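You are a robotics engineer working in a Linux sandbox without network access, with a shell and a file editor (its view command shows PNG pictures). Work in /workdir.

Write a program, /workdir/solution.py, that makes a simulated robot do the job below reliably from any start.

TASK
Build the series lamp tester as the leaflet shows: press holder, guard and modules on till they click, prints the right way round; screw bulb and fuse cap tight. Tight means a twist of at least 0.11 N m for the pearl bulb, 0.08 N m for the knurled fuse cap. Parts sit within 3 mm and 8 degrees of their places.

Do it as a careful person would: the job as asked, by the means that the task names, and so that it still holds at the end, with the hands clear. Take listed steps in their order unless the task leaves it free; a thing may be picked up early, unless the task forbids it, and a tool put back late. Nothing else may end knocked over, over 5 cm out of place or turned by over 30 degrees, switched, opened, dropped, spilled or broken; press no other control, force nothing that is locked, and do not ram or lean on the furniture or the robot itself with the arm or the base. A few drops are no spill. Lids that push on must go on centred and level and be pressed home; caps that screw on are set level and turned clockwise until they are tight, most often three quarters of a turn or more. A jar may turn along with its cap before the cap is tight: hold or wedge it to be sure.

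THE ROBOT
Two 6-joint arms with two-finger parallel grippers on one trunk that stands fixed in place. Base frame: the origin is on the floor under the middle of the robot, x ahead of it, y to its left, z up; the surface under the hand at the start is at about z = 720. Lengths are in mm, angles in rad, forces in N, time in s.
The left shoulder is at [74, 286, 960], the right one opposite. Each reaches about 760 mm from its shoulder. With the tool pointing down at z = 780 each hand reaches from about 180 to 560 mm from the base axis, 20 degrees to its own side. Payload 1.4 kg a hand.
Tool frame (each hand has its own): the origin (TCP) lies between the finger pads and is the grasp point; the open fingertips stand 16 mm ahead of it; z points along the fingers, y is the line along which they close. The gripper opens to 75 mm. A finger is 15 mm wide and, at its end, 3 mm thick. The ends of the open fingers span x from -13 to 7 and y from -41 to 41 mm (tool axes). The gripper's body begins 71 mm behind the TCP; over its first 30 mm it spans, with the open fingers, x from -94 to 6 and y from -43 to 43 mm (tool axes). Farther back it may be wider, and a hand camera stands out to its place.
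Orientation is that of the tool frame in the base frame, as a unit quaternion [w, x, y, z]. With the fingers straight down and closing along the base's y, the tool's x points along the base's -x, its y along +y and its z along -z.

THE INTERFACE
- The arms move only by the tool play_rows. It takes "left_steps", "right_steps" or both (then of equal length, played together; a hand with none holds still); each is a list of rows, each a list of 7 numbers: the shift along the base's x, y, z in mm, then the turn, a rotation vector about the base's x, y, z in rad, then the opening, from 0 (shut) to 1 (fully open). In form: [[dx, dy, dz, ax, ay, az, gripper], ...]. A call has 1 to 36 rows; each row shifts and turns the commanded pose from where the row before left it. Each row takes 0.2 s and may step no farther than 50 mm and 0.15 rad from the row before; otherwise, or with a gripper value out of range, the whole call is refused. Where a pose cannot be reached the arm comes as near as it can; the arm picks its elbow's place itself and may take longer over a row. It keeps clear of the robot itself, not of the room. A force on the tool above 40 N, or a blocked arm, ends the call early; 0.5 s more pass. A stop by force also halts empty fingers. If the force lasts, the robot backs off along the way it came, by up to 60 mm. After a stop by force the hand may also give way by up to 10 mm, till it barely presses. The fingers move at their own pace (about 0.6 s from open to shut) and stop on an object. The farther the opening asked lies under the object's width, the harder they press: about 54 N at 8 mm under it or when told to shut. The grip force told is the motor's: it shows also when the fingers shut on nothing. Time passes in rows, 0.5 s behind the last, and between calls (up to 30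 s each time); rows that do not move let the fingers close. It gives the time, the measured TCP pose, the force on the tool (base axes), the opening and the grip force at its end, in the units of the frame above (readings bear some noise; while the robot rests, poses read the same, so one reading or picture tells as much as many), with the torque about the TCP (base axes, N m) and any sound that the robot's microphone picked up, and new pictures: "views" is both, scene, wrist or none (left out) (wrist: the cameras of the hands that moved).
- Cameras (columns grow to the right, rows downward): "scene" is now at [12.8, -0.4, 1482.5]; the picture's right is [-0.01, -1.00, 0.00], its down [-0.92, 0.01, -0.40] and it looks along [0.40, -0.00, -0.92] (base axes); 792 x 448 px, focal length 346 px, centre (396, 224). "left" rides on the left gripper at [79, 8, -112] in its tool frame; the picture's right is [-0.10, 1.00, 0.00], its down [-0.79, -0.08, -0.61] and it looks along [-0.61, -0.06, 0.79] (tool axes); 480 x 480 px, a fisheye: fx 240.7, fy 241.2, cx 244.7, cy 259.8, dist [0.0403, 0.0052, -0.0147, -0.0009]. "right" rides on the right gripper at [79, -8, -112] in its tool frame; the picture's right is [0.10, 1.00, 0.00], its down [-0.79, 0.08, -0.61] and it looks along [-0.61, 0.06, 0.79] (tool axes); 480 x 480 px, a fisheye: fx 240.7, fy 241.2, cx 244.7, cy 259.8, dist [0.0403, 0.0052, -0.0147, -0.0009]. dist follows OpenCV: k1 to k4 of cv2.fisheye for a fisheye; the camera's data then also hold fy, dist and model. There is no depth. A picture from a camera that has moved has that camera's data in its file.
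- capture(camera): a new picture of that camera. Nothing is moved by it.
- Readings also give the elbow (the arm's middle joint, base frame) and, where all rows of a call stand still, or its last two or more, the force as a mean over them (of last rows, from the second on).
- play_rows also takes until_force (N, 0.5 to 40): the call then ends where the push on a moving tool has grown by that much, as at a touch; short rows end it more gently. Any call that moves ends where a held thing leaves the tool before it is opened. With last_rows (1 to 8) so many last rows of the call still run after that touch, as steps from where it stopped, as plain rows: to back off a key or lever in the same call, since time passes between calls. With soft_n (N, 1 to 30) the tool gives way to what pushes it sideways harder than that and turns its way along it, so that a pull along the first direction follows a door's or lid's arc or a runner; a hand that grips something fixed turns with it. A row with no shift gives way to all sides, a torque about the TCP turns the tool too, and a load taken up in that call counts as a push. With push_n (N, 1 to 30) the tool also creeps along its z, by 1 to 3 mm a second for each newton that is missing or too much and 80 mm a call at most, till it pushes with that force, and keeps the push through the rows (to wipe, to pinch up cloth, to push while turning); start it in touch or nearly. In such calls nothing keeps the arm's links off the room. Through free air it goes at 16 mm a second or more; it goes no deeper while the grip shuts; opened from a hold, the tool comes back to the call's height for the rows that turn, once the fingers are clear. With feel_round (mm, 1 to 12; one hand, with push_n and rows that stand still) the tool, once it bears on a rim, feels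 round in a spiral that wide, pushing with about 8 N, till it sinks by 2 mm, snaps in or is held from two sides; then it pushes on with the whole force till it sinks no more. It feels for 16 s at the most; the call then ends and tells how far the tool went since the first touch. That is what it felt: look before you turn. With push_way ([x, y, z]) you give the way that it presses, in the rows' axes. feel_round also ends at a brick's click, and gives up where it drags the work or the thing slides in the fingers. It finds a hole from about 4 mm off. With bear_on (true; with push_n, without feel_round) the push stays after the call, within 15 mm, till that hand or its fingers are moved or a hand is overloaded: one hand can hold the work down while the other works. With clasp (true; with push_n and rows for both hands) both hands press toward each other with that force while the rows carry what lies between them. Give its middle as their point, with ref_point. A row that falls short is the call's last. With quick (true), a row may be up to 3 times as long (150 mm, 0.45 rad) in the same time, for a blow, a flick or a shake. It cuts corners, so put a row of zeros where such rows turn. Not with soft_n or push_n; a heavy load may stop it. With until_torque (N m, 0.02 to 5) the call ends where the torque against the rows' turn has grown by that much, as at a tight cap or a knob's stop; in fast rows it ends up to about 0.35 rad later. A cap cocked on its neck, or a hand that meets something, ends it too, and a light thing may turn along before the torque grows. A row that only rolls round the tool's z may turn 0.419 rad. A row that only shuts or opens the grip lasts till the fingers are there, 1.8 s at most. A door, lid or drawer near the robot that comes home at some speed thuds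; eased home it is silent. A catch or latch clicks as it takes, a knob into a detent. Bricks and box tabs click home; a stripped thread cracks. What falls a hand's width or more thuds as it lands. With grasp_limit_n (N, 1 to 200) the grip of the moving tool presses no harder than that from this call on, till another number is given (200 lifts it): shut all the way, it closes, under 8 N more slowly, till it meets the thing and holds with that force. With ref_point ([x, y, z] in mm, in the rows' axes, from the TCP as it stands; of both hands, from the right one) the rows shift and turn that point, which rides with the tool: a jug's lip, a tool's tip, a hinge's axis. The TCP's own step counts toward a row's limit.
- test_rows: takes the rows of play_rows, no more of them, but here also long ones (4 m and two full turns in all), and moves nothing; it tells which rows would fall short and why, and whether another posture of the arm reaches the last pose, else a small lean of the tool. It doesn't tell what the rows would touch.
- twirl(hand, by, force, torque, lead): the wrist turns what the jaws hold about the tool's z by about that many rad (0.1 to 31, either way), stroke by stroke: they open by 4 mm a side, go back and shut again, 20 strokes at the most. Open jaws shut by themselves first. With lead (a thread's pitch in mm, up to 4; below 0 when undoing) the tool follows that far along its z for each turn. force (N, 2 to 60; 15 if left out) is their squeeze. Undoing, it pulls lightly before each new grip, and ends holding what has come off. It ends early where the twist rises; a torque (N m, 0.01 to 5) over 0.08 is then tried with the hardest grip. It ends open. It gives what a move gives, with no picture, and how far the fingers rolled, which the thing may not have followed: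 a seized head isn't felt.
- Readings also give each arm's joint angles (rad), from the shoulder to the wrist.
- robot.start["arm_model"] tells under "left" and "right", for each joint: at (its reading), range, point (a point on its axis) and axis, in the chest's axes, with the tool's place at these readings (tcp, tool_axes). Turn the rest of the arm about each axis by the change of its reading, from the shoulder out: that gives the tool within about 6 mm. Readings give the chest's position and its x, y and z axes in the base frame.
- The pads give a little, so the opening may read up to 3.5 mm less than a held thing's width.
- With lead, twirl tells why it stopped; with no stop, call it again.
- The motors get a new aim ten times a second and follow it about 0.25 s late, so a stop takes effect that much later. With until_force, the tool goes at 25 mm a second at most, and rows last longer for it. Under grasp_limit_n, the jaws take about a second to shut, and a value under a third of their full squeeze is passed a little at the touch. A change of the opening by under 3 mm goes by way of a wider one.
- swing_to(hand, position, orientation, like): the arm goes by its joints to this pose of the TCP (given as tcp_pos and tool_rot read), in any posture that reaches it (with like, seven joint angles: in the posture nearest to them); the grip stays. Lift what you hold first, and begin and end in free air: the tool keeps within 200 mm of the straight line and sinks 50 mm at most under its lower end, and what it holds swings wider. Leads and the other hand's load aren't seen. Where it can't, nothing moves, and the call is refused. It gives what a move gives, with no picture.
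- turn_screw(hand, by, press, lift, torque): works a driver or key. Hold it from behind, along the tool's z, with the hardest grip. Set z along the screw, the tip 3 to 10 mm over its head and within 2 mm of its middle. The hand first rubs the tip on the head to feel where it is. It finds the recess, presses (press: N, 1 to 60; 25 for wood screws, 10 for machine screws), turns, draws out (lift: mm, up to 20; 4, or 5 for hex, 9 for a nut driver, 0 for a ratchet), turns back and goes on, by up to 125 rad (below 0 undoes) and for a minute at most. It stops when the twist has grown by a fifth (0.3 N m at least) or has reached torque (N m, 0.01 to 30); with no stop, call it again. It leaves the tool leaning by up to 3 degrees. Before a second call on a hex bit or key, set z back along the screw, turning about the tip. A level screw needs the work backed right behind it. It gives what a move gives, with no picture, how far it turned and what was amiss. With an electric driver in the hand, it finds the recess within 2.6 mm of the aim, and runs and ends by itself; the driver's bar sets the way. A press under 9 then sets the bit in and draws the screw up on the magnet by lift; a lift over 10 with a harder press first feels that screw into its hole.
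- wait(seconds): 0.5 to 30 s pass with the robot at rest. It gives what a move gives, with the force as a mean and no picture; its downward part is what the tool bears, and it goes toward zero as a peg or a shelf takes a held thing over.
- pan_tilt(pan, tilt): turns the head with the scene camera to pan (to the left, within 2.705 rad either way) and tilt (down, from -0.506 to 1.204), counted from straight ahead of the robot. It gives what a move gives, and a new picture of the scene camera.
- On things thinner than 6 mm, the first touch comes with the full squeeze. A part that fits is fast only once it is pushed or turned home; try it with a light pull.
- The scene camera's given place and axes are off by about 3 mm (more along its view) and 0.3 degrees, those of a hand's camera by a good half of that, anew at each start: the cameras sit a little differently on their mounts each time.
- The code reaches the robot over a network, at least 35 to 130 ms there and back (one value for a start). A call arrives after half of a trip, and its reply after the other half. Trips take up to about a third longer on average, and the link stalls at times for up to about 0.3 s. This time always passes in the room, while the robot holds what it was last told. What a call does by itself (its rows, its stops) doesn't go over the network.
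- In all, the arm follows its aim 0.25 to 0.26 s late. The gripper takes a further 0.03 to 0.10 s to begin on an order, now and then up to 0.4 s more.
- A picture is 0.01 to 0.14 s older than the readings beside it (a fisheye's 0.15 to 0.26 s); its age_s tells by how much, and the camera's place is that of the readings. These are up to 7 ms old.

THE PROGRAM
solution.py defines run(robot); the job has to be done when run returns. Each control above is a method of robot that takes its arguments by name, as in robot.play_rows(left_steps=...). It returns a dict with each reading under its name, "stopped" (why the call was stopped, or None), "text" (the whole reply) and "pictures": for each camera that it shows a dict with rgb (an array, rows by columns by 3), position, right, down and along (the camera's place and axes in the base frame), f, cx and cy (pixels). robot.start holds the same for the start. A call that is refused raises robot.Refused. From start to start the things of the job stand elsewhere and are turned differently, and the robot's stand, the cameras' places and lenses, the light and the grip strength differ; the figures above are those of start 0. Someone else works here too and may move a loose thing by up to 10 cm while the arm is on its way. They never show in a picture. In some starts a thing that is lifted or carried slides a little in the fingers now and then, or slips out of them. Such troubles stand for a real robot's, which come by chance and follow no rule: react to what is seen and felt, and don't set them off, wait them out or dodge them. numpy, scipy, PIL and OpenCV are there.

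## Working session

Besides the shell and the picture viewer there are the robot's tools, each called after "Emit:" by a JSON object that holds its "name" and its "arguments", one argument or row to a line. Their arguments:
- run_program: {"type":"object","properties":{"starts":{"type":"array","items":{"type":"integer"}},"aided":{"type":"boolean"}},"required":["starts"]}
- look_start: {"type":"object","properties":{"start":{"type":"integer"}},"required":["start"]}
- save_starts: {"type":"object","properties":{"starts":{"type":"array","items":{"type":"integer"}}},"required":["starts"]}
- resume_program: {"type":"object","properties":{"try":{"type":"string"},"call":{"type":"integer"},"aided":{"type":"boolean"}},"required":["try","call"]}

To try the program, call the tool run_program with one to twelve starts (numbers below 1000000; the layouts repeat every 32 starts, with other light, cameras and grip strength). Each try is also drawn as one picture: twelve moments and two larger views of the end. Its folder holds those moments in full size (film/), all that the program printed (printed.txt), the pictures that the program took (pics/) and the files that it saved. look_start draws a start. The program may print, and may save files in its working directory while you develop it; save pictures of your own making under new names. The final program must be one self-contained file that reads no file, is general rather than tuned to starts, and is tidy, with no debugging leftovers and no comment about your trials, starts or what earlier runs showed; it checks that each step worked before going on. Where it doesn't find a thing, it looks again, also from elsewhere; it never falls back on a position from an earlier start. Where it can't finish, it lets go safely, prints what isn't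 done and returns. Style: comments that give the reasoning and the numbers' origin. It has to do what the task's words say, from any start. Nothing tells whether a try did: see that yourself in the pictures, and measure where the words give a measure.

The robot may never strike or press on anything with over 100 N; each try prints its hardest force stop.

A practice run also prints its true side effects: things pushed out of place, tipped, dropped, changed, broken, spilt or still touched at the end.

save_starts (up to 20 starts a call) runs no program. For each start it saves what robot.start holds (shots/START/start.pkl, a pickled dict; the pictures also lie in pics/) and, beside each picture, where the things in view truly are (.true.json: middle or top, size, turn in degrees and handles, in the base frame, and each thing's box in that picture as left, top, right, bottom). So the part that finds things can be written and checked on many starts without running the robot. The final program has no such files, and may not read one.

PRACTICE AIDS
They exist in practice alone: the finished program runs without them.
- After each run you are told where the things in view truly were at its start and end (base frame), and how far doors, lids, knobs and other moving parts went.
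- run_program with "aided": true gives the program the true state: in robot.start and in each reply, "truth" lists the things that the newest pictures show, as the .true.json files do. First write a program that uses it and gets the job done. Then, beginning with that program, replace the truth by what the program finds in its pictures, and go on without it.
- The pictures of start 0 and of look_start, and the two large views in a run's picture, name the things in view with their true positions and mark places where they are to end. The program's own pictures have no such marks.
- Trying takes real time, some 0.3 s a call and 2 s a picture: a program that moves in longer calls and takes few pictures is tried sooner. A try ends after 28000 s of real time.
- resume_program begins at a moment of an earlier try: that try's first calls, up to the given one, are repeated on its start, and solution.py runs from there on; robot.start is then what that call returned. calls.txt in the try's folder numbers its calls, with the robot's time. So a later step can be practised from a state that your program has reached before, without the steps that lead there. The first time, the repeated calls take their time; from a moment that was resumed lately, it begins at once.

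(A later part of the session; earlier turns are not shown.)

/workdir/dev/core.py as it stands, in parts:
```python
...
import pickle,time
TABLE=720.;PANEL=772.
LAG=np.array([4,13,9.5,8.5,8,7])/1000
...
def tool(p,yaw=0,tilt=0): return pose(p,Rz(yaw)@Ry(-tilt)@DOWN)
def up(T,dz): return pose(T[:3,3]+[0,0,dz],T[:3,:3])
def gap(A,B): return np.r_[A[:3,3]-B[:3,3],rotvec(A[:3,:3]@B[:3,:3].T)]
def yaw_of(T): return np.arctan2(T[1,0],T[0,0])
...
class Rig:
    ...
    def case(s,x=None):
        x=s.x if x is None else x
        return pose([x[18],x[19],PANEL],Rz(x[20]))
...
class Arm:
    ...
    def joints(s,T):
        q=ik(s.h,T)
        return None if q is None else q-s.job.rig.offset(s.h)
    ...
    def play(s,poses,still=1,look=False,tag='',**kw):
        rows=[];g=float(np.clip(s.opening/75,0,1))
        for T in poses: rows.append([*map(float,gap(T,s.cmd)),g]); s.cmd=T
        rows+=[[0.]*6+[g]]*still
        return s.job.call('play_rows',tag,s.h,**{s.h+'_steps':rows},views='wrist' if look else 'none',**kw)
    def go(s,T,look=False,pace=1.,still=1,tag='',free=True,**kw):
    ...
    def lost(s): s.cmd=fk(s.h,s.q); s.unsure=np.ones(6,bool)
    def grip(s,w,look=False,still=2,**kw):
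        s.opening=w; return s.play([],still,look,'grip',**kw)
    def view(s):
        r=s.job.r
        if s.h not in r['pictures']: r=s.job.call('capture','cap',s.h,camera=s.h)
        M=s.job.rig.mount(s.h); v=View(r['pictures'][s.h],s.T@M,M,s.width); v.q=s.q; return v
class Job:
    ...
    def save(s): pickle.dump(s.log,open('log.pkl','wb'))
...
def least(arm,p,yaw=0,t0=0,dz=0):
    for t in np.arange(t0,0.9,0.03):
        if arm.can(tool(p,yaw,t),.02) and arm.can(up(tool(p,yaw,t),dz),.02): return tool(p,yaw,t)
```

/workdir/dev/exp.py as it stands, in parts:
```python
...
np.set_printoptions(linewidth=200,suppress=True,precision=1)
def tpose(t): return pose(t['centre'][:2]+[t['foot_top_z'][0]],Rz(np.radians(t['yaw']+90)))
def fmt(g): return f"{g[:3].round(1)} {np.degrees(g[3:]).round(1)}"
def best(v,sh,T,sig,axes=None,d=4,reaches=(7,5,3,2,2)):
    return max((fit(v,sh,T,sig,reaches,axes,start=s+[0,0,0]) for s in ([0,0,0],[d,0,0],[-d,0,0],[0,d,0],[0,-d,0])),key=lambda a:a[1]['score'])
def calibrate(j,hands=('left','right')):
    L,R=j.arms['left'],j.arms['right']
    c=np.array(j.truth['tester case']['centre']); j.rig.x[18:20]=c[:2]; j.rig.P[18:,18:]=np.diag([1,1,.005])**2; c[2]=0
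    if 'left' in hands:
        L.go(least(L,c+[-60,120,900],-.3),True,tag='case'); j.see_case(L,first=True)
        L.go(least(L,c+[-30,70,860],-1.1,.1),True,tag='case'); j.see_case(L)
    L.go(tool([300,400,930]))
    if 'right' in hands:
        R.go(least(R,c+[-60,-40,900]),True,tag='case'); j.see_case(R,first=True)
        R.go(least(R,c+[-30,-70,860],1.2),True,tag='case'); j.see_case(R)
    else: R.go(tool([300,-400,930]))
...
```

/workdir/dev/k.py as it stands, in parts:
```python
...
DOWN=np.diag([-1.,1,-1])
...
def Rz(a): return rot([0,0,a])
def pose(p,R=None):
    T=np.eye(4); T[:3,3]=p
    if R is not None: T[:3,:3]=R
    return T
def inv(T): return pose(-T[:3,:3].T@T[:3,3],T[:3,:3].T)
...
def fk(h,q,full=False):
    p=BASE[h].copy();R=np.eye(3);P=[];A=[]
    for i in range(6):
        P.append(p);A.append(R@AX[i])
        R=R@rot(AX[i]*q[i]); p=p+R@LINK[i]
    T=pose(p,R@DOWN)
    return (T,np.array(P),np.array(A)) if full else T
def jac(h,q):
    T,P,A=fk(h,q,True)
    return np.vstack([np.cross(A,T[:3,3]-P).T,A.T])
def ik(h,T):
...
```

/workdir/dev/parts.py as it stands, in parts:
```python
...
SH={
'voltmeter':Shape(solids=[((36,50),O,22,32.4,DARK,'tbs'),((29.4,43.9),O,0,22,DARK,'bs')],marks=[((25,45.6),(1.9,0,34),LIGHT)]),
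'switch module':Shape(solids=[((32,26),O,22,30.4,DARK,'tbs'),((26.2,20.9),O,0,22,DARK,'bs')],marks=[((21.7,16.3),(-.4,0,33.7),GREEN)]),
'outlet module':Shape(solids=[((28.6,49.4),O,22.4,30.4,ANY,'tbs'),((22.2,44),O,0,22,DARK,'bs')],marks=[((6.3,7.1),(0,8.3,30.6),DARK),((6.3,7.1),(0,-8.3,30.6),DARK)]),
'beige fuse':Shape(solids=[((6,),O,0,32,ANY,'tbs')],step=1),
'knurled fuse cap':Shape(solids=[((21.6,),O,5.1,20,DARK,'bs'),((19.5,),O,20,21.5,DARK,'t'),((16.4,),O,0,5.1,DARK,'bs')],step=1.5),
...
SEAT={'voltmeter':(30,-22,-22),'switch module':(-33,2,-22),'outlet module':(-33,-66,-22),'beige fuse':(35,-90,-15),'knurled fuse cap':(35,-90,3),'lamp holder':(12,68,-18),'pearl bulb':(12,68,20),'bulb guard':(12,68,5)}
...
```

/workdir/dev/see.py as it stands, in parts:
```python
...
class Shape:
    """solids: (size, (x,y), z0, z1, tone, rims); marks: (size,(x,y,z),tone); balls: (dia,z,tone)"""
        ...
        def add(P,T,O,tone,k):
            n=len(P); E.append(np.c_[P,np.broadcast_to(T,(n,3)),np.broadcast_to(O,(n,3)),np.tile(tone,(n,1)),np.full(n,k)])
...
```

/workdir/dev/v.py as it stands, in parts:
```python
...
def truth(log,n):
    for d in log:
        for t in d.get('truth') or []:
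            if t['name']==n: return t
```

```bash
cd /workdir/dev && sed -i 's/PANEL=772/PANEL=770/' core.py && cat > exp2.py <<'E'
from exp import *
KP=np.array([80,80,80,10,10,10.])
HALF=np.array([4,14,5.5,5.5,6,5])/1000
def note(r): return [l for l in r['text'].split('\n') if not l.startswith(('time_s','left','right','chest','head'))]
def land(arm,T,look=False,tag='land'):
    q=arm.joints(T)
    if np.linalg.norm(gap(T,arm.T)[:3])>12 or np.linalg.norm(gap(T,arm.T)[3:])>.04: arm.go(T,still=0)
    pat=[1.5,1.5,-1.3,-1.3,1.1,1.1,-.9,-.9,.7,.7,0]
    r=arm.play([fk(arm.h,q+a*np.maximum(HALF,.007)*[.7,1,-1,1,1,1]) for a in pat],1,look,tag)
    if r['stopped']: arm.lost()
    else: arm.cmd=fk(arm.h,q+.6*(arm.q-q))
def J_(arm,q=None):
    J=jac(arm.h,arm.q if q is None else q); J[:3]/=1000; return J
def load_q(arm,q,F): return J_(arm,q).T@np.r_[F,0,0,0][:6]/KP
def push(arm,F,n=4,look=False,tag='push',q=None,**kw):
    q0=ik(arm.h,arm.cmd); q=arm.q if q is None else q; q1=q+load_q(arm,q,F)
    r=arm.play([fk(arm.h,q0+t*(q1-q0)) for t in np.arange(1,n+1)/n],2,look,tag,**kw)
    if r['stopped']: arm.lost()
    return r
def st(j,arm,n,tag=''):
    t=j.truth[n]; c=j.truth['tester case']; r=j.r; h=arm.h
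    print(f"  {tag} t={r['time_s']} tcp {r[h+'_tcp_pos']} F {r.get(h+'_wrist_force')} M {r[h+'_ft_torque']} w {arm.width} | {n[:6]} {np.subtract(t['centre'],c['centre'])[:2]} z {t['centre'][2]} {t['foot_top_z']} yaw {t['yaw']} tilt {t['tilt']} case {c['centre'][:2]} {c['yaw']}")
def tpick(j,arm,n,tip,w,tilt,yaw=None,limit=200):
    "tip: height of the fingertips above the part's foot"
    for _ in range(3):
        P=tpose(j.truth[n]); y=yaw_of(P) if yaw is None else yaw
        G=tool(P[:3,3]+[0,0,tip+16*np.cos(tilt)]-Rz(y)@[(8*np.sin(tilt)),0,0],y,tilt); arm.opening=min(75,w+24); p=G[:3,3]
        arm.go(least(arm,[p[0],p[1],max(880,p[2]+70)],y,tilt))
        arm.go(up(G,20+max(15,j.truth[n]['size'][2]-tip)),True,tag=n+' standing')
        if np.linalg.norm(tpose(j.truth[n])[:3,3]-P[:3,3])<2: break
    sh=SH[n] if 'beige' not in n else Shape(solids=[((6,),O,14,32,ANY,'ts')],step=1)
    Q,i=best(arm.view(),sh,P,[4,4,1.,.005,.005,.01]); print(n,round(i['score'],2),i['n'],fmt(gap(Q,P)))
    G=Q@inv(P)@G
    arm.go(G,pace=.5,tag=n+' at'); print(' at',fmt(gap(arm.T,G)))
    if np.linalg.norm(gap(arm.T,G)[:3])>1.5: land(arm,G,tag=n+' at'); print(' at',fmt(gap(arm.T,G)))
    H=inv(arm.T)@Q
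    arm.grip(0,grasp_limit_n=limit); print(' width',arm.width)
    arm.go(up(G,30),pace=.5)
    arm.go(least(arm,[p[0],p[1],max(880,p[2]+60)],y,tilt),True,tag=n+' held')
    return H
def tinsert(j,arm,n,H,xy,z,yaw=0,deep=9):
    "z: foot height at the mouth"
    C=j.rig.case(); T=C@pose([*xy,z-770],Rz(yaw))@inv(H)
    arm.go(least(arm,up(T,40)[:3,3],yaw_of(T@pose([0,0,0],DOWN)),0) if 0 else up(T,40)); land(arm,up(T,8),True,'hover')
    for k in range(8):
        t=j.truth[n]; c=j.truth['tester case']; st(j,arm,n,'hover')
        e=np.r_[np.add(c['centre'][:2],xy)-t['centre'][:2],z-t['foot_top_z'][0]]
        T=pose(arm.T[:3,3]+e,T[:3,:3])
        land(arm,up(T,3),True,'near'); st(j,arm,n,'near')
        t=j.truth[n]; e=np.r_[np.add(c['centre'][:2],xy)-t['centre'][:2],z-t['foot_top_z'][0]]
        if np.abs(e[:2]).max()>1.1: continue
        T=pose(arm.T[:3,3]+e,T[:3,:3])
        arm.go(up(T,-deep),True,pace=.3,tag='down',free=False); st(j,arm,n,'down')
        if j.truth[n]['foot_top_z'][0]<z-min(4,deep-5): return T
        arm.go(up(T,6),True,pace=.5,tag='hover',free=False)
    raise Exception('no insertion')
def click(j,arm,n,forces=(6,12,18,24,30,35)):
    for f in forces:
        r=push(arm,[0,0,-f],look=True); st(j,arm,n,f'push{f}')
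        if 'click' in r['text']: break
    push(arm,[0,0,0],look=True); st(j,arm,n,'relaxed')
    push(arm,[0,0,6],look=True); st(j,arm,n,'pull')
    push(arm,[0,0,0])
def release(j,arm,n,w):
    arm.grip(min(75,w+14)); arm.go(up(arm.T,45),True,pace=.5,tag=n+' off'); st(j,arm,n,'off')
def screw(j,arm,n,w,H,limit,strokes=10,span=1.5):
    ax=(arm.T@H)[:3,3].copy(); T0=arm.T
    def about(T,a): return pose(ax)@pose([0,0,0],Rz(a))@pose(-ax)@T
    for s in range(strokes):
        arm.grip(w+12); T0=pose([*T0[:2,3],arm.T[2,3]],T0[:3,:3])
        a0=yaw_of(arm.T@inv(T0)); 
        for a in np.linspace(a0,span/2,5)[1:]: arm.go(about(T0,a),still=0)
        land(arm,about(T0,span/2)); arm.grip(0,True,grasp_limit_n=limit); st(j,arm,n,f'stroke {s}')
        for a in np.linspace(span/2,-span/2,5)[1:]:
            arm.go(up(about(T0,a),-5),True,pace=.7,tag='turn',free=False); st(j,arm,n,f'  lag {yaw_of(arm.T@inv(about(T0,a))):.3f}')
            if 'crack' in j.r['text'] or j.r['stopped']: return
        land(arm,about(T0,-span/2))
E
cat > /workdir/solution.py <<'E'
import sys; sys.path.insert(0,'/workdir/dev')
from exp2 import *
def run(robot):
    j=Job(robot)
    try: work(j)
    finally: j.save()
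def work(j):
    y=j.truth['tester case']['centre'][1]
    if y==-100:
        calibrate(j,('right',)); arm=j.arms['right']
        for n,tip,w in (('voltmeter',26,50),('switch module',26,26),('outlet module',26,50)):
            H=tpick(j,arm,n,tip,w,.3); T=tinsert(j,arm,n,H,SEAT[n][:2],770)
            arm.go(up(T,-21),pace=.3,free=False); click(j,arm,n); release(j,arm,n,w)
    elif y==-50:
        calibrate(j,('right',)); arm=j.arms['right']
        n='beige fuse'; H=tpick(j,arm,n,22,6,.3,yaw=.3); T=tinsert(j,arm,n,H,(33,-88),780)
        arm.go(up(T,-18),True,pace=.3,free=False); st(j,arm,n); release(j,arm,n,6)
        n='knurled fuse cap'; H=tpick(j,arm,n,9,22,.3,yaw=.4); T=tinsert(j,arm,n,H,(33,-88),j.truth['beige fuse']['foot_top_z'][1],yaw=yaw_of(tpose(j.truth[n]))-.4+.4-(yaw_of(arm.T@pose([0,0,0],DOWN))-.4),deep=8)
        push(arm,[0,0,-5],look=True); st(j,arm,n); push(arm,[0,0,0])
        screw(j,arm,n,22,H,15,7)
    else:
        calibrate(j,('left',)); arm=j.arms['left']
        n='lamp holder'; H=tpick(j,arm,n,42,40,.3,yaw=0); T=tinsert(j,arm,n,H,(12,68),770,yaw=yaw_of(tpose(j.truth[n])))
        arm.go(up(T,-17),pace=.3,free=False); click(j,arm,n); release(j,arm,n,40)
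        n='pearl bulb'; H=tpick(j,arm,n,42,44,.3,yaw=-.4,limit=20); T=tinsert(j,arm,n,H,(12,68),810,yaw=yaw_of(tpose(j.truth[n])))
        push(arm,[0,0,-5],look=True); st(j,arm,n); push(arm,[0,0,-5],look=True); st(j,arm,n);push(arm,[0,0,0])
        if y==0:
            screw(j,arm,n,44,H,15,7)
        release(j,arm,n,44)
        if y==50:
            n='bulb guard'; H=tpick(j,arm,n,72,53,.3,yaw=0,limit=30); T=tinsert(j,arm,n,H,(12,68),j.truth['pearl bulb']['foot_top_z'][1]-15,yaw=yaw_of(tpose(j.truth[n])),deep=30)
            z=j.truth[n]['foot_top_z'][0]; arm.go(up(arm.T,775-z),True,pace=.3,free=False); st(j,arm,n); click(j,arm,n); release(j,arm,n,53)
E
```

```text
(no output)
```

Emit:
{"name": "run_program", "arguments": {
  "starts": [1,2,3,5],
  "aided": true
}}

```text
start 1: the program crashed; ended at 49 s after 28 calls; force stops 0; side effects: none; picture: runs/011_start1/film.png
truly, at the start (base frame, mm): beige fuse middle [409.0, -284.0, 739.0], turned -84.0 degrees; voltmeter middle [526.0, -357.0, 753.0], turned -84.0 degrees; switch module middle [512.0, -278.0, 754.0], turned -84.0 degrees; outlet module middle [432.0, -372.0, 751.0], turned -84.0 degrees; knurled fuse cap middle [322.0, -188.0, 731.0], turned -133.0 degrees; lamp holder middle [359.0, 316.0, 773.0], turned -82.0 degrees; pearl bulb middle [464.0, 106.0, 757.0], turned -117.0 degrees; bulb guard middle [454.0, 290.0, 794.0], turned -82.0 degrees; lamp parts pad middle [409.0, 283.0, 732.0], turned -82.0 degrees; tester case middle [465.0, -100.0, 750.0], turned -90.0 degrees; module pad middle [473.0, -328.0, 728.0], turned -84.0 degrees
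truly, at the end (base frame, mm): beige fuse middle [409.0, -284.0, 739.0], turned -84.0 degrees; voltmeter middle [495.0, -122.0, 765.0], turned -90.0 degrees; switch module middle [512.0, -278.0, 754.0], turned -84.0 degrees; outlet module middle [432.0, -372.0, 751.0], turned -84.0 degrees; knurled fuse cap middle [322.0, -188.0, 731.0], turned -133.0 degrees; lamp holder middle [359.0, 316.0, 773.0], turned -82.0 degrees; pearl bulb middle [464.0, 106.0, 757.0], turned -117.0 degrees; bulb guard middle [454.0, 290.0, 794.0], turned -82.0 degrees; module pad middle [473.0, -328.0, 728.0], turned -84.0 degrees; tester case middle [465.0, -100.0, 750.0], turned -90.0 degrees; lamp parts pad middle [409.0, 283.0, 732.0], turned -82.0 degrees; lamp tester leaflet middle [753.0, -126.0, 853.0], turned -96.0 degrees
 the arm was blocked; the commanded pose is now the measured one ['stops so far: 1', 'stopped in row 6 (right hand): the arm was blocked; the commanded pose is now the measured one']
  push35 t=38.4 tcp [492.4, -124.0, 786.6] F [-0.9, -0.2, 5.0] M [-0.06, -0.16, -0.05] w 48.8 | voltme [ 30. -22.] z 765.0 [748.0, 782.0] yaw -90.0 tilt 0 case [465.0, -100.0] -90.0
   [22 push] None ['stops so far: 1']
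  relaxed t=40.2 tcp [492.6, -123.9, 787.0] F [-0.3, -0.2, 3.4] M [0.0, -0.07, -0.01] w 48.8 | voltme [ 30. -22.] z 765.0 [748.0, 782.0] yaw -90.0 tilt 0 case [465.0, -100.0] -90.0
   [23 push] None ['stops so far: 1']
  pull t=42.0 tcp [493.1, -123.6, 787.7] F [-0.9, 0.1, -1.8] M [0.02, -0.13, 0.01] w 48.8 | voltme [ 30. -22.] z 765.0 [748.0, 782.0] yaw -90.0 tilt 0 case [465.0, -100.0] -90.0
   [24 push] None ['stops so far: 1']
   [25 grip] None ['stops so far: 1']
   [26 voltmeter off] None ['stops so far: 1']
  off t=46.6 tcp [484.3, -127.7, 821.6] F [-1.1, -0.4, -1.2] M [0.04, 0.0, 0.01] w 64.0 | voltme [ 30. -22.] z 765.0 [748.0, 782.0] yaw -90.0 tilt 0 case [465.0, -100.0] -90.0
   [27 ] None ['stops so far: 1']
Traceback (most recent call last):
  File "solution.py", line 5, in run
    try: work(j)
         ~~~~^^^
  File "solution.py", line 12, in work
    H=tpick(j,arm,n,tip,w,.3); T=tinsert(j,arm,n,H,SEAT[n][:2],770)
  File "/workdir/dev/exp2.py", line 29, in tpick
    arm.go(up(G,20+max(15,j.truth[n]['size'][2]-tip)),True,tag=n+' standing')
    ~~~~~~^^^^^^^^^^^^^^^^^^^^^^^^^^^^^^^^^^^^^^^^^^^^^^^^^^^^^^^^^^^^^^^^^^^
  File "/workdir/dev/core.py", line 68, in go
    r=s.play(poses,still,look,tag,**kw)
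  File "/workdir/dev/core.py", line 57, in play
    return s.job.call('play_rows',tag,s.h,**{s.h+'_steps':rows},views='wrist' if look else 'none',**kw)
           ~~~~~~~~~~^^^^^^^^^^^^^^^^^^^^^^^^^^^^^^^^^^^^^^^^^^^^^^^^^^^^^^^^^^^^^^^^^^^^^^^^^^^^^^^^^^
  File "/workdir/dev/core.py", line 86, in call
    r=getattr(s.robot,fn)(**kw); s.r={**s.r,**r}; s.r['pictures']=r.get('pictures') or {}
Refused: row 1 steps farther than a row can; nothing moved

start 2: the program ran to its end; ended at 130 s after 71 calls; force stops 0; side effects: none; picture: runs/011_start2/film.png
truly, at the start (base frame, mm): beige fuse middle [379.0, -138.0, 739.0], turned -84.0 degrees; voltmeter middle [496.0, -210.0, 753.0], turned -84.0 degrees; switch module middle [482.0, -131.0, 754.0], turned -84.0 degrees; outlet module middle [402.0, -226.0, 751.0], turned -84.0 degrees; knurled fuse cap middle [336.0, -44.0, 731.0], turned -116.0 degrees; lamp holder middle [367.0, 423.0, 773.0], turned -70.0 degrees; pearl bulb middle [354.0, 233.0, 757.0], turned -175.0 degrees; bulb guard middle [465.0, 416.0, 794.0], turned -70.0 degrees; module pad middle [442.0, -181.0, 728.0], turned -84.0 degrees; tester case middle [465.0, 50.0, 750.0], turned -90.0 degrees; lamp parts pad middle [423.0, 401.0, 732.0], turned -70.0 degrees
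truly, at the end (base frame, mm): beige fuse middle [379.0, -138.0, 739.0], turned -84.0 degrees; voltmeter middle [496.0, -210.0, 753.0], turned -84.0 degrees; switch module middle [482.0, -131.0, 754.0], turned -84.0 degrees; outlet module middle [402.0, -226.0, 751.0], turned -84.0 degrees; knurled fuse cap middle [336.0, -44.0, 731.0], turned -116.0 degrees; lamp holder middle [477.0, 118.0, 781.0], turned -70.0 degrees; pearl bulb middle [477.0, 118.0, 832.0], turned -175.0 degrees; bulb guard middle [477.0, 118.0, 826.0], turned -70.0 degrees; tester case middle [465.0, 50.0, 750.0], turned -90.0 degrees; lamp tester leaflet middle [767.0, 108.0, 853.0], turned -71.0 degrees; lamp parts pad middle [423.0, 401.0, 732.0], turned -70.0 degrees; module pad middle [442.0, -181.0, 728.0], turned -84.0 degrees
 -0.01] w 57.7 | pearl  [12. 68.] z 832.0 [795.0, 869.0] yaw -175.0 tilt 0 case [465.0, 50.0] -90.0
bulb guard 0.88 205 [ 4.3 -8.  -3.3] [ 0.4 -0.5  0. ]
 at [ 0.3  0.  -0.2] [-0.2  0.1  0. ]
 width 52.1
  hover t=104.1 tcp [470.7, 126.3, 945.2] F [-1.6, 0.2, -0.8] M [0.0, 0.0, -0.03] w 52.1 | bulb g [11. 71.] z 916.0 [865.0, 967.0] yaw -70.0 tilt 1 case [465.0, 50.0] -90.0
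  near t=107.1 tcp [472.6, 124.5, 937.1] F [0.9, 0.0, 0.2] M [0.04, 0.0, 0.01] w 52.1 | bulb g [13. 69.] z 908.0 [857.0, 959.0] yaw -70.0 tilt 1 case [465.0, 50.0] -90.0
  down t=108.8 tcp [472.0, 123.0, 906.0] F [0.1, -0.2, 1.7] M [0.01, 0.01, -0.01] w 52.1 | bulb g [13. 69.] z 877.0 [826.0, 928.0] yaw -70.0 tilt 1 case [465.0, 50.0] -90.0
   t=110.8 tcp [471.8, 122.8, 855.4] F [-0.8, 0.1, 1.5] M [0.04, 0.06, 0.03] w 52.1 | bulb g [13. 68.] z 827.0 [776.0, 877.0] yaw -70.0 tilt 1 case [465.0, 50.0] -90.0
   [61 push] None ['heard: snap']
  push6 t=112.6 tcp [471.2, 123.3, 854.2] F [1.8, -0.6, 5.3] M [0.0, -0.12, 0.08] w 52.1 | bulb g [12. 68.] z 826.0 [775.0, 876.0] yaw -71.0 tilt 0 case [465.0, 50.0] -90.0
  push12 t=114.4 tcp [470.7, 123.9, 853.5] F [-1.2, 0.7, 10.1] M [0.05, -0.11, 0.05] w 52.1 | bulb g [12. 68.] z 826.0 [775.0, 876.0] yaw -71.0 tilt 0 case [465.0, 50.0] -90.0
  push18 t=116.2 tcp [470.4, 124.1, 853.1] F [0.3, 0.9, 18.2] M [-0.06, -0.18, 0.07] w 52.0 | bulb g [12. 68.] z 826.0 [775.0, 876.0] yaw -71.0 tilt 0 case [465.0, 50.0] -90.0
  push24 t=118.0 tcp [469.5, 124.1, 851.4] F [-0.2, -0.6, 22.3] M [-0.03, -0.25, 0.1] w 52.0 | bulb g [12. 68.] z 826.0 [775.0, 876.0] yaw -71.0 tilt 0 case [465.0, 50.0] -90.0
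  push30 t=119.8 tcp [468.0, 125.5, 837.5] F [-0.5, 0.1, 22.9] M [0.0, -0.29, 0.1] w 51.8 | bulb g [12. 68.] z 826.0 [775.0, 876.0] yaw -71.0 tilt 0 case [465.0, 50.0] -90.0
  push35 t=121.6 tcp [466.6, 126.7, 818.1] F [-0.4, -0.6, 26.6] M [-0.02, -0.28, 0.1] w 51.9 | bulb g [12. 68.] z 826.0 [775.0, 876.0] yaw -71.0 tilt 0 case [465.0, 50.0] -90.0
  relaxed t=123.4 tcp [471.9, 122.8, 824.1] F [0.1, 0.6, 1.0] M [-0.04, -0.14, 0.0] w 52.0 | bulb g [12. 68.] z 826.0 [775.0, 876.0] yaw -70.0 tilt 0 case [465.0, 50.0] -90.0
  pull t=125.4 tcp [471.8, 121.9, 824.2] F [1.7, 0.5, -4.5] M [-0.01, -0.06, -0.02] w 52.0 | bulb g [12. 68.] z 826.0 [775.0, 876.0] yaw -71.0 tilt 0 case [465.0, 50.0] -90.0
  off t=129.8 tcp [471.6, 122.7, 870.8] F [0.0, -0.3, -0.3] M [-0.02, -0.02, -0.01] w 66.8 | bulb g [12. 68.] z 826.0 [775.0, 876.0] yaw -70.0 tilt 0 case [465.0, 50.0] -90.0

start 3: the program ran to its end; ended at 248 s after 132 calls; force stops 0; side effects: none; picture: runs/011_start3/film.png
truly, at the start (base frame, mm): beige fuse middle [403.0, -174.0, 739.0], turned -105.0 degrees; voltmeter middle [486.0, -284.0, 753.0], turned -105.0 degrees; switch module middle [502.0, -205.0, 754.0], turned -105.0 degrees; outlet module middle [393.0, -264.0, 751.0], turned -105.0 degrees; knurled fuse cap middle [346.0, -97.0, 731.0], turned 41.0 degrees; lamp holder middle [412.0, 418.0, 773.0], turned -72.0 degrees; pearl bulb middle [343.0, 219.0, 757.0], turned 132.0 degrees; bulb guard middle [510.0, 407.0, 794.0], turned -72.0 degrees; module pad middle [447.0, -237.0, 728.0], turned -105.0 degrees; tester case middle [465.0, 0.0, 750.0], turned -90.0 degrees; lamp parts pad middle [467.0, 393.0, 732.0], turned -72.0 degrees; lamp tester leaflet middle [760.0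, -81.0, 853.0], turned -98.0 degrees
truly, at the end (base frame, mm): beige fuse middle [403.0, -174.0, 739.0], turned -105.0 degrees; voltmeter middle [486.0, -284.0, 753.0], turned -105.0 degrees; switch module middle [502.0, -205.0, 754.0], turned -105.0 degrees; outlet module middle [393.0, -264.0, 751.0], turned -105.0 degrees; knurled fuse cap middle [346.0, -97.0, 731.0], turned 41.0 degrees; lamp holder middle [477.0, 68.0, 781.0], turned -74.0 degrees; pearl bulb middle [477.0, 68.0, 826.0], turned -108.0 degrees; bulb guard middle [510.0, 407.0, 794.0], turned -72.0 degrees; tester case middle [465.0, 0.0, 750.0], turned -90.0 degrees; module pad middle [447.0, -237.0, 728.0], turned -105.0 degrees; lamp tester leaflet middle [760.0, -81.0, 853.0], turned -98.0 degrees; lamp parts pad middle [467.0, 393.0, 732.0], turned -72.0 degrees
[114 turn] None ['stops so far: 1']
    lag 0.008 t=214.7 tcp [471.3, 68.2, 846.2] F [2.4, -2.2, 1.2] M [-0.3, -0.02, 0.06] w 43.4 | pearl  [12. 68.] z 828.0 [791.0, 865.0] yaw 42.0 tilt 0 case [465.0, 0.0] -90.0
   [115 turn] None ['stops so far: 1']
    lag 0.005 t=216.6 tcp [471.5, 70.4, 845.9] F [4.2, -2.1, 2.6] M [-0.14, 0.12, 0.03] w 43.4 | pearl  [12. 68.] z 827.0 [790.0, 865.0] yaw 20.0 tilt 0 case [465.0, 0.0] -90.0
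   [116 turn] None ['stops so far: 1']
    lag 0.007 t=218.4 tcp [471.6, 71.4, 845.2] F [2.8, 0.0, 3.5] M [-0.21, 0.17, 0.09] w 43.2 | pearl  [12. 68.] z 827.0 [790.0, 864.0] yaw -1.0 tilt 0 case [465.0, 0.0] -90.0
   [117 turn] None ['stops so far: 1']
    lag 0.010 t=220.2 tcp [473.2, 72.9, 844.8] F [-1.9, 1.5, -0.3] M [-0.13, 0.32, 0.07] w 43.2 | pearl  [12. 68.] z 827.0 [790.0, 864.0] yaw -23.0 tilt 0 case [465.0, 0.0] -90.0
   [118 land] None ['stops so far: 1']
   [119 grip] None ['stops so far: 1']
   [120 ] None ['stops so far: 1']
   [121 ] None ['stops so far: 1']
   [122 ] None ['stops so far: 1']
   [123 ] None ['stops so far: 1']
   [124 land] None ['stops so far: 1']
   [125 grip] None ['stops so far: 1']
  stroke 6 t=234.6 tcp [472.1, 66.2, 844.5] F [0.7, -1.0, -0.2] M [0.09, 0.02, 0.03] w 43.7 | pearl  [12. 68.] z 827.0 [790.0, 864.0] yaw -23.0 tilt 0 case [465.0, 0.0] -90.0
   [126 turn] None ['stops so far: 1']
    lag 0.006 t=236.4 tcp [471.9, 68.6, 843.9] F [2.4, -1.1, 1.6] M [-0.1, 0.03, 0.07] w 43.7 | pearl  [12. 68.] z 827.0 [790.0, 864.0] yaw -44.0 tilt 0 case [465.0, 0.0] -90.0
   [127 turn] None ['stops so far: 1']
    lag 0.007 t=238.2 tcp [471.2, 69.4, 843.7] F [2.3, -0.9, 0.2] M [-0.15, 0.09, 0.06] w 43.6 | pearl  [12. 68.] z 827.0 [789.0, 864.0] yaw -65.0 tilt 0 case [465.0, 0.0] -90.0
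   [128 turn] None ['stops so far: 1']
    lag 0.007 t=240.1 tcp [472.2, 71.3, 842.9] F [2.4, -0.7, 0.5] M [-0.13, 0.16, 0.09] w 43.6 | pearl  [12. 68.] z 826.0 [789.0, 864.0] yaw -87.0 tilt 0 case [465.0, 0.0] -90.0
   [129 turn] None ['stops so far: 1']
    lag 0.006 t=241.9 tcp [473.5, 72.4, 842.5] F [0.9, -0.6, -0.4] M [-0.06, 0.17, 0.11] w 43.6 | pearl  [12. 68.] z 826.0 [789.0, 863.0] yaw -108.0 tilt 0 case [465.0, 0.0] -90.0
   [130 land] None ['stops so far: 1']
   [131 grip] None ['stops so far: 1']
   [132 pearl bulb off] None ['stops so far: 1']
  off t=247.5 tcp [467.9, 76.2, 889.4] F [0.0, 0.1, -1.2] M [0.0, -0.02, -0.01] w 57.3 | pearl  [12. 68.] z 826.0 [789.0, 863.0] yaw -108.0 tilt 0 case [465.0, 0.0] -90.0

start 5: the program ran to its end; ended at 219 s after 120 calls; force stops 0; side effects: lt cap is still touched; picture: runs/011_start5/film.png
truly, at the start (base frame, mm): beige fuse middle [408.0, -221.0, 739.0], turned -103.0 degrees; voltmeter middle [495.0, -328.0, 753.0], turned -103.0 degrees; switch module middle [508.0, -248.0, 754.0], turned -103.0 degrees; outlet module middle [401.0, -312.0, 751.0], turned -103.0 degrees; knurled fuse cap middle [371.0, 26.0, 731.0], turned 44.0 degrees; lamp holder middle [450.0, 323.0, 773.0], turned -104.0 degrees; pearl bulb middle [574.0, 77.0, 757.0], turned 100.0 degrees; bulb guard middle [528.0, 262.0, 794.0], turned -104.0 degrees; module pad middle [454.0, -283.0, 728.0], turned -103.0 degrees; tester case middle [465.0, -50.0, 750.0], turned -90.0 degrees; lamp parts pad middle [484.0, 273.0, 732.0], turned -104.0 degrees
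truly, at the end (base frame, mm): beige fuse middle [498.0, -138.0, 774.0], turned -89.0 degrees; voltmeter middle [495.0, -328.0, 753.0], turned -103.0 degrees; switch module middle [508.0, -248.0, 754.0], turned -102.0 degrees; outlet module middle [401.0, -312.0, 751.0], turned -102.0 degrees; knurled fuse cap middle [498.0, -138.0, 787.0], turned 153.0 degrees; lamp holder middle [450.0, 323.0, 773.0], turned -104.0 degrees; pearl bulb middle [574.0, 77.0, 757.0], turned 100.0 degrees; bulb guard middle [528.0, 262.0, 794.0], turned -104.0 degrees; tester case middle [465.0, -50.0, 750.0], turned -90.0 degrees; module pad middle [454.0, -283.0, 728.0], turned -102.0 degrees; lamp parts pad middle [484.0, 273.0, 732.0], turned -104.0 degrees; lamp tester leaflet middle [794.0, -58.0, 853.0], turned -93.0 degrees
0.9] M [0.0, 0.0, 0.07] w 21.4 | knurle [ 33. -88.] z 788.0 [777.0, 799.0] yaw 34.0 tilt 0 case [465.0, -50.0] -90.0
    lag 0.009 t=168.1 tcp [489.6, -145.7, 797.6] F [0.0, -0.3, 5.9] M [0.09, 0.0, 0.04] w 21.4 | knurle [ 33. -88.] z 788.0 [777.0, 798.0] yaw 12.0 tilt 0 case [465.0, -50.0] -90.0
    lag 0.004 t=169.9 tcp [490.0, -142.5, 797.6] F [-3.0, -1.6, 1.8] M [0.09, -0.06, 0.04] w 21.4 | knurle [ 33. -88.] z 788.0 [777.0, 798.0] yaw -10.0 tilt 0 case [465.0, -50.0] -90.0
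    lag 0.009 t=171.7 tcp [491.2, -138.8, 798.0] F [-4.0, -0.9, 1.9] M [0.1, -0.08, 0.03] w 21.1 | knurle [ 33. -88.] z 788.0 [777.0, 798.0] yaw -31.0 tilt 0 case [465.0, -50.0] -90.0
  stroke 5 t=186.7 tcp [493.4, -153.9, 796.4] F [1.2, 0.0, 1.1] M [0.02, 0.15, -0.02] w 21.1 | knurle [ 33. -88.] z 788.0 [777.0, 798.0] yaw -33.0 tilt 0 case [465.0, -50.0] -90.0
    lag 0.004 t=188.5 tcp [490.3, -149.7, 795.7] F [0.9, 0.1, 1.5] M [-0.05, 0.04, 0.03] w 21.1 | knurle [ 33. -88.] z 787.0 [777.0, 798.0] yaw -54.0 tilt 0 case [465.0, -50.0] -90.0
    lag 0.002 t=190.3 tcp [488.8, -146.0, 795.8] F [0.3, 1.0, 3.2] M [0.1, 0.0, 0.05] w 21.1 | knurle [ 33. -88.] z 787.0 [777.0, 798.0] yaw -76.0 tilt 0 case [465.0, -50.0] -90.0
    lag 0.009 t=192.1 tcp [489.1, -142.4, 795.8] F [-4.5, -1.0, 1.8] M [0.02, 0.0, 0.01] w 21.1 | knurle [ 33. -88.] z 787.0 [776.0, 798.0] yaw -97.0 tilt 0 case [465.0, -50.0] -90.0
    lag 0.007 t=194.0 tcp [490.7, -138.6, 796.3] F [-4.5, -2.0, 1.7] M [0.14, -0.07, -0.01] w 21.1 | knurle [ 33. -88.] z 787.0 [776.0, 798.0] yaw -119.0 tilt 0 case [465.0, -50.0] -90.0
  stroke 6 t=208.6 tcp [493.4, -153.6, 795.7] F [0.0, -0.1, -0.3] M [-0.05, -0.05, 0.01] w 21.1 | knurle [ 33. -88.] z 787.0 [776.0, 798.0] yaw -120.0 tilt 0 case [465.0, -50.0] -90.0
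    lag 0.003 t=210.5 tcp [490.2, -149.4, 795.5] F [4.1, -0.1, 1.0] M [0.0, 0.04, 0.03] w 21.1 | knurle [ 33. -88.] z 787.0 [776.0, 798.0] yaw -141.0 tilt 0 case [465.0, -50.0] -90.0
    lag 0.000 t=212.3 tcp [488.5, -146.0, 795.2] F [0.3, 1.0, 2.7] M [0.07, -0.02, 0.02] w 21.4 | knurle [ 33. -88.] z 787.0 [776.0, 798.0] yaw -163.0 tilt 0 case [465.0, -50.0] -90.0
    lag 0.003 t=214.1 tcp [489.1, -142.2, 794.8] F [-3.8, -1.0, 1.5] M [0.12, -0.05, 0.06] w 21.4 | knurle [ 33. -88.] z 787.0 [776.0, 798.0] yaw 175.0 tilt 0 case [465.0, -50.0] -90.0
    lag 0.005 t=215.9 tcp [490.2, -138.9, 795.5] F [-2.3, -1.2, 1.0] M [0.01, -0.02, 0.0] w 21.4 | knurle [ 33. -88.] z 787.0 [776.0, 798.0] yaw 154.0 tilt 0 case [465.0, -50.0] -90.0
```

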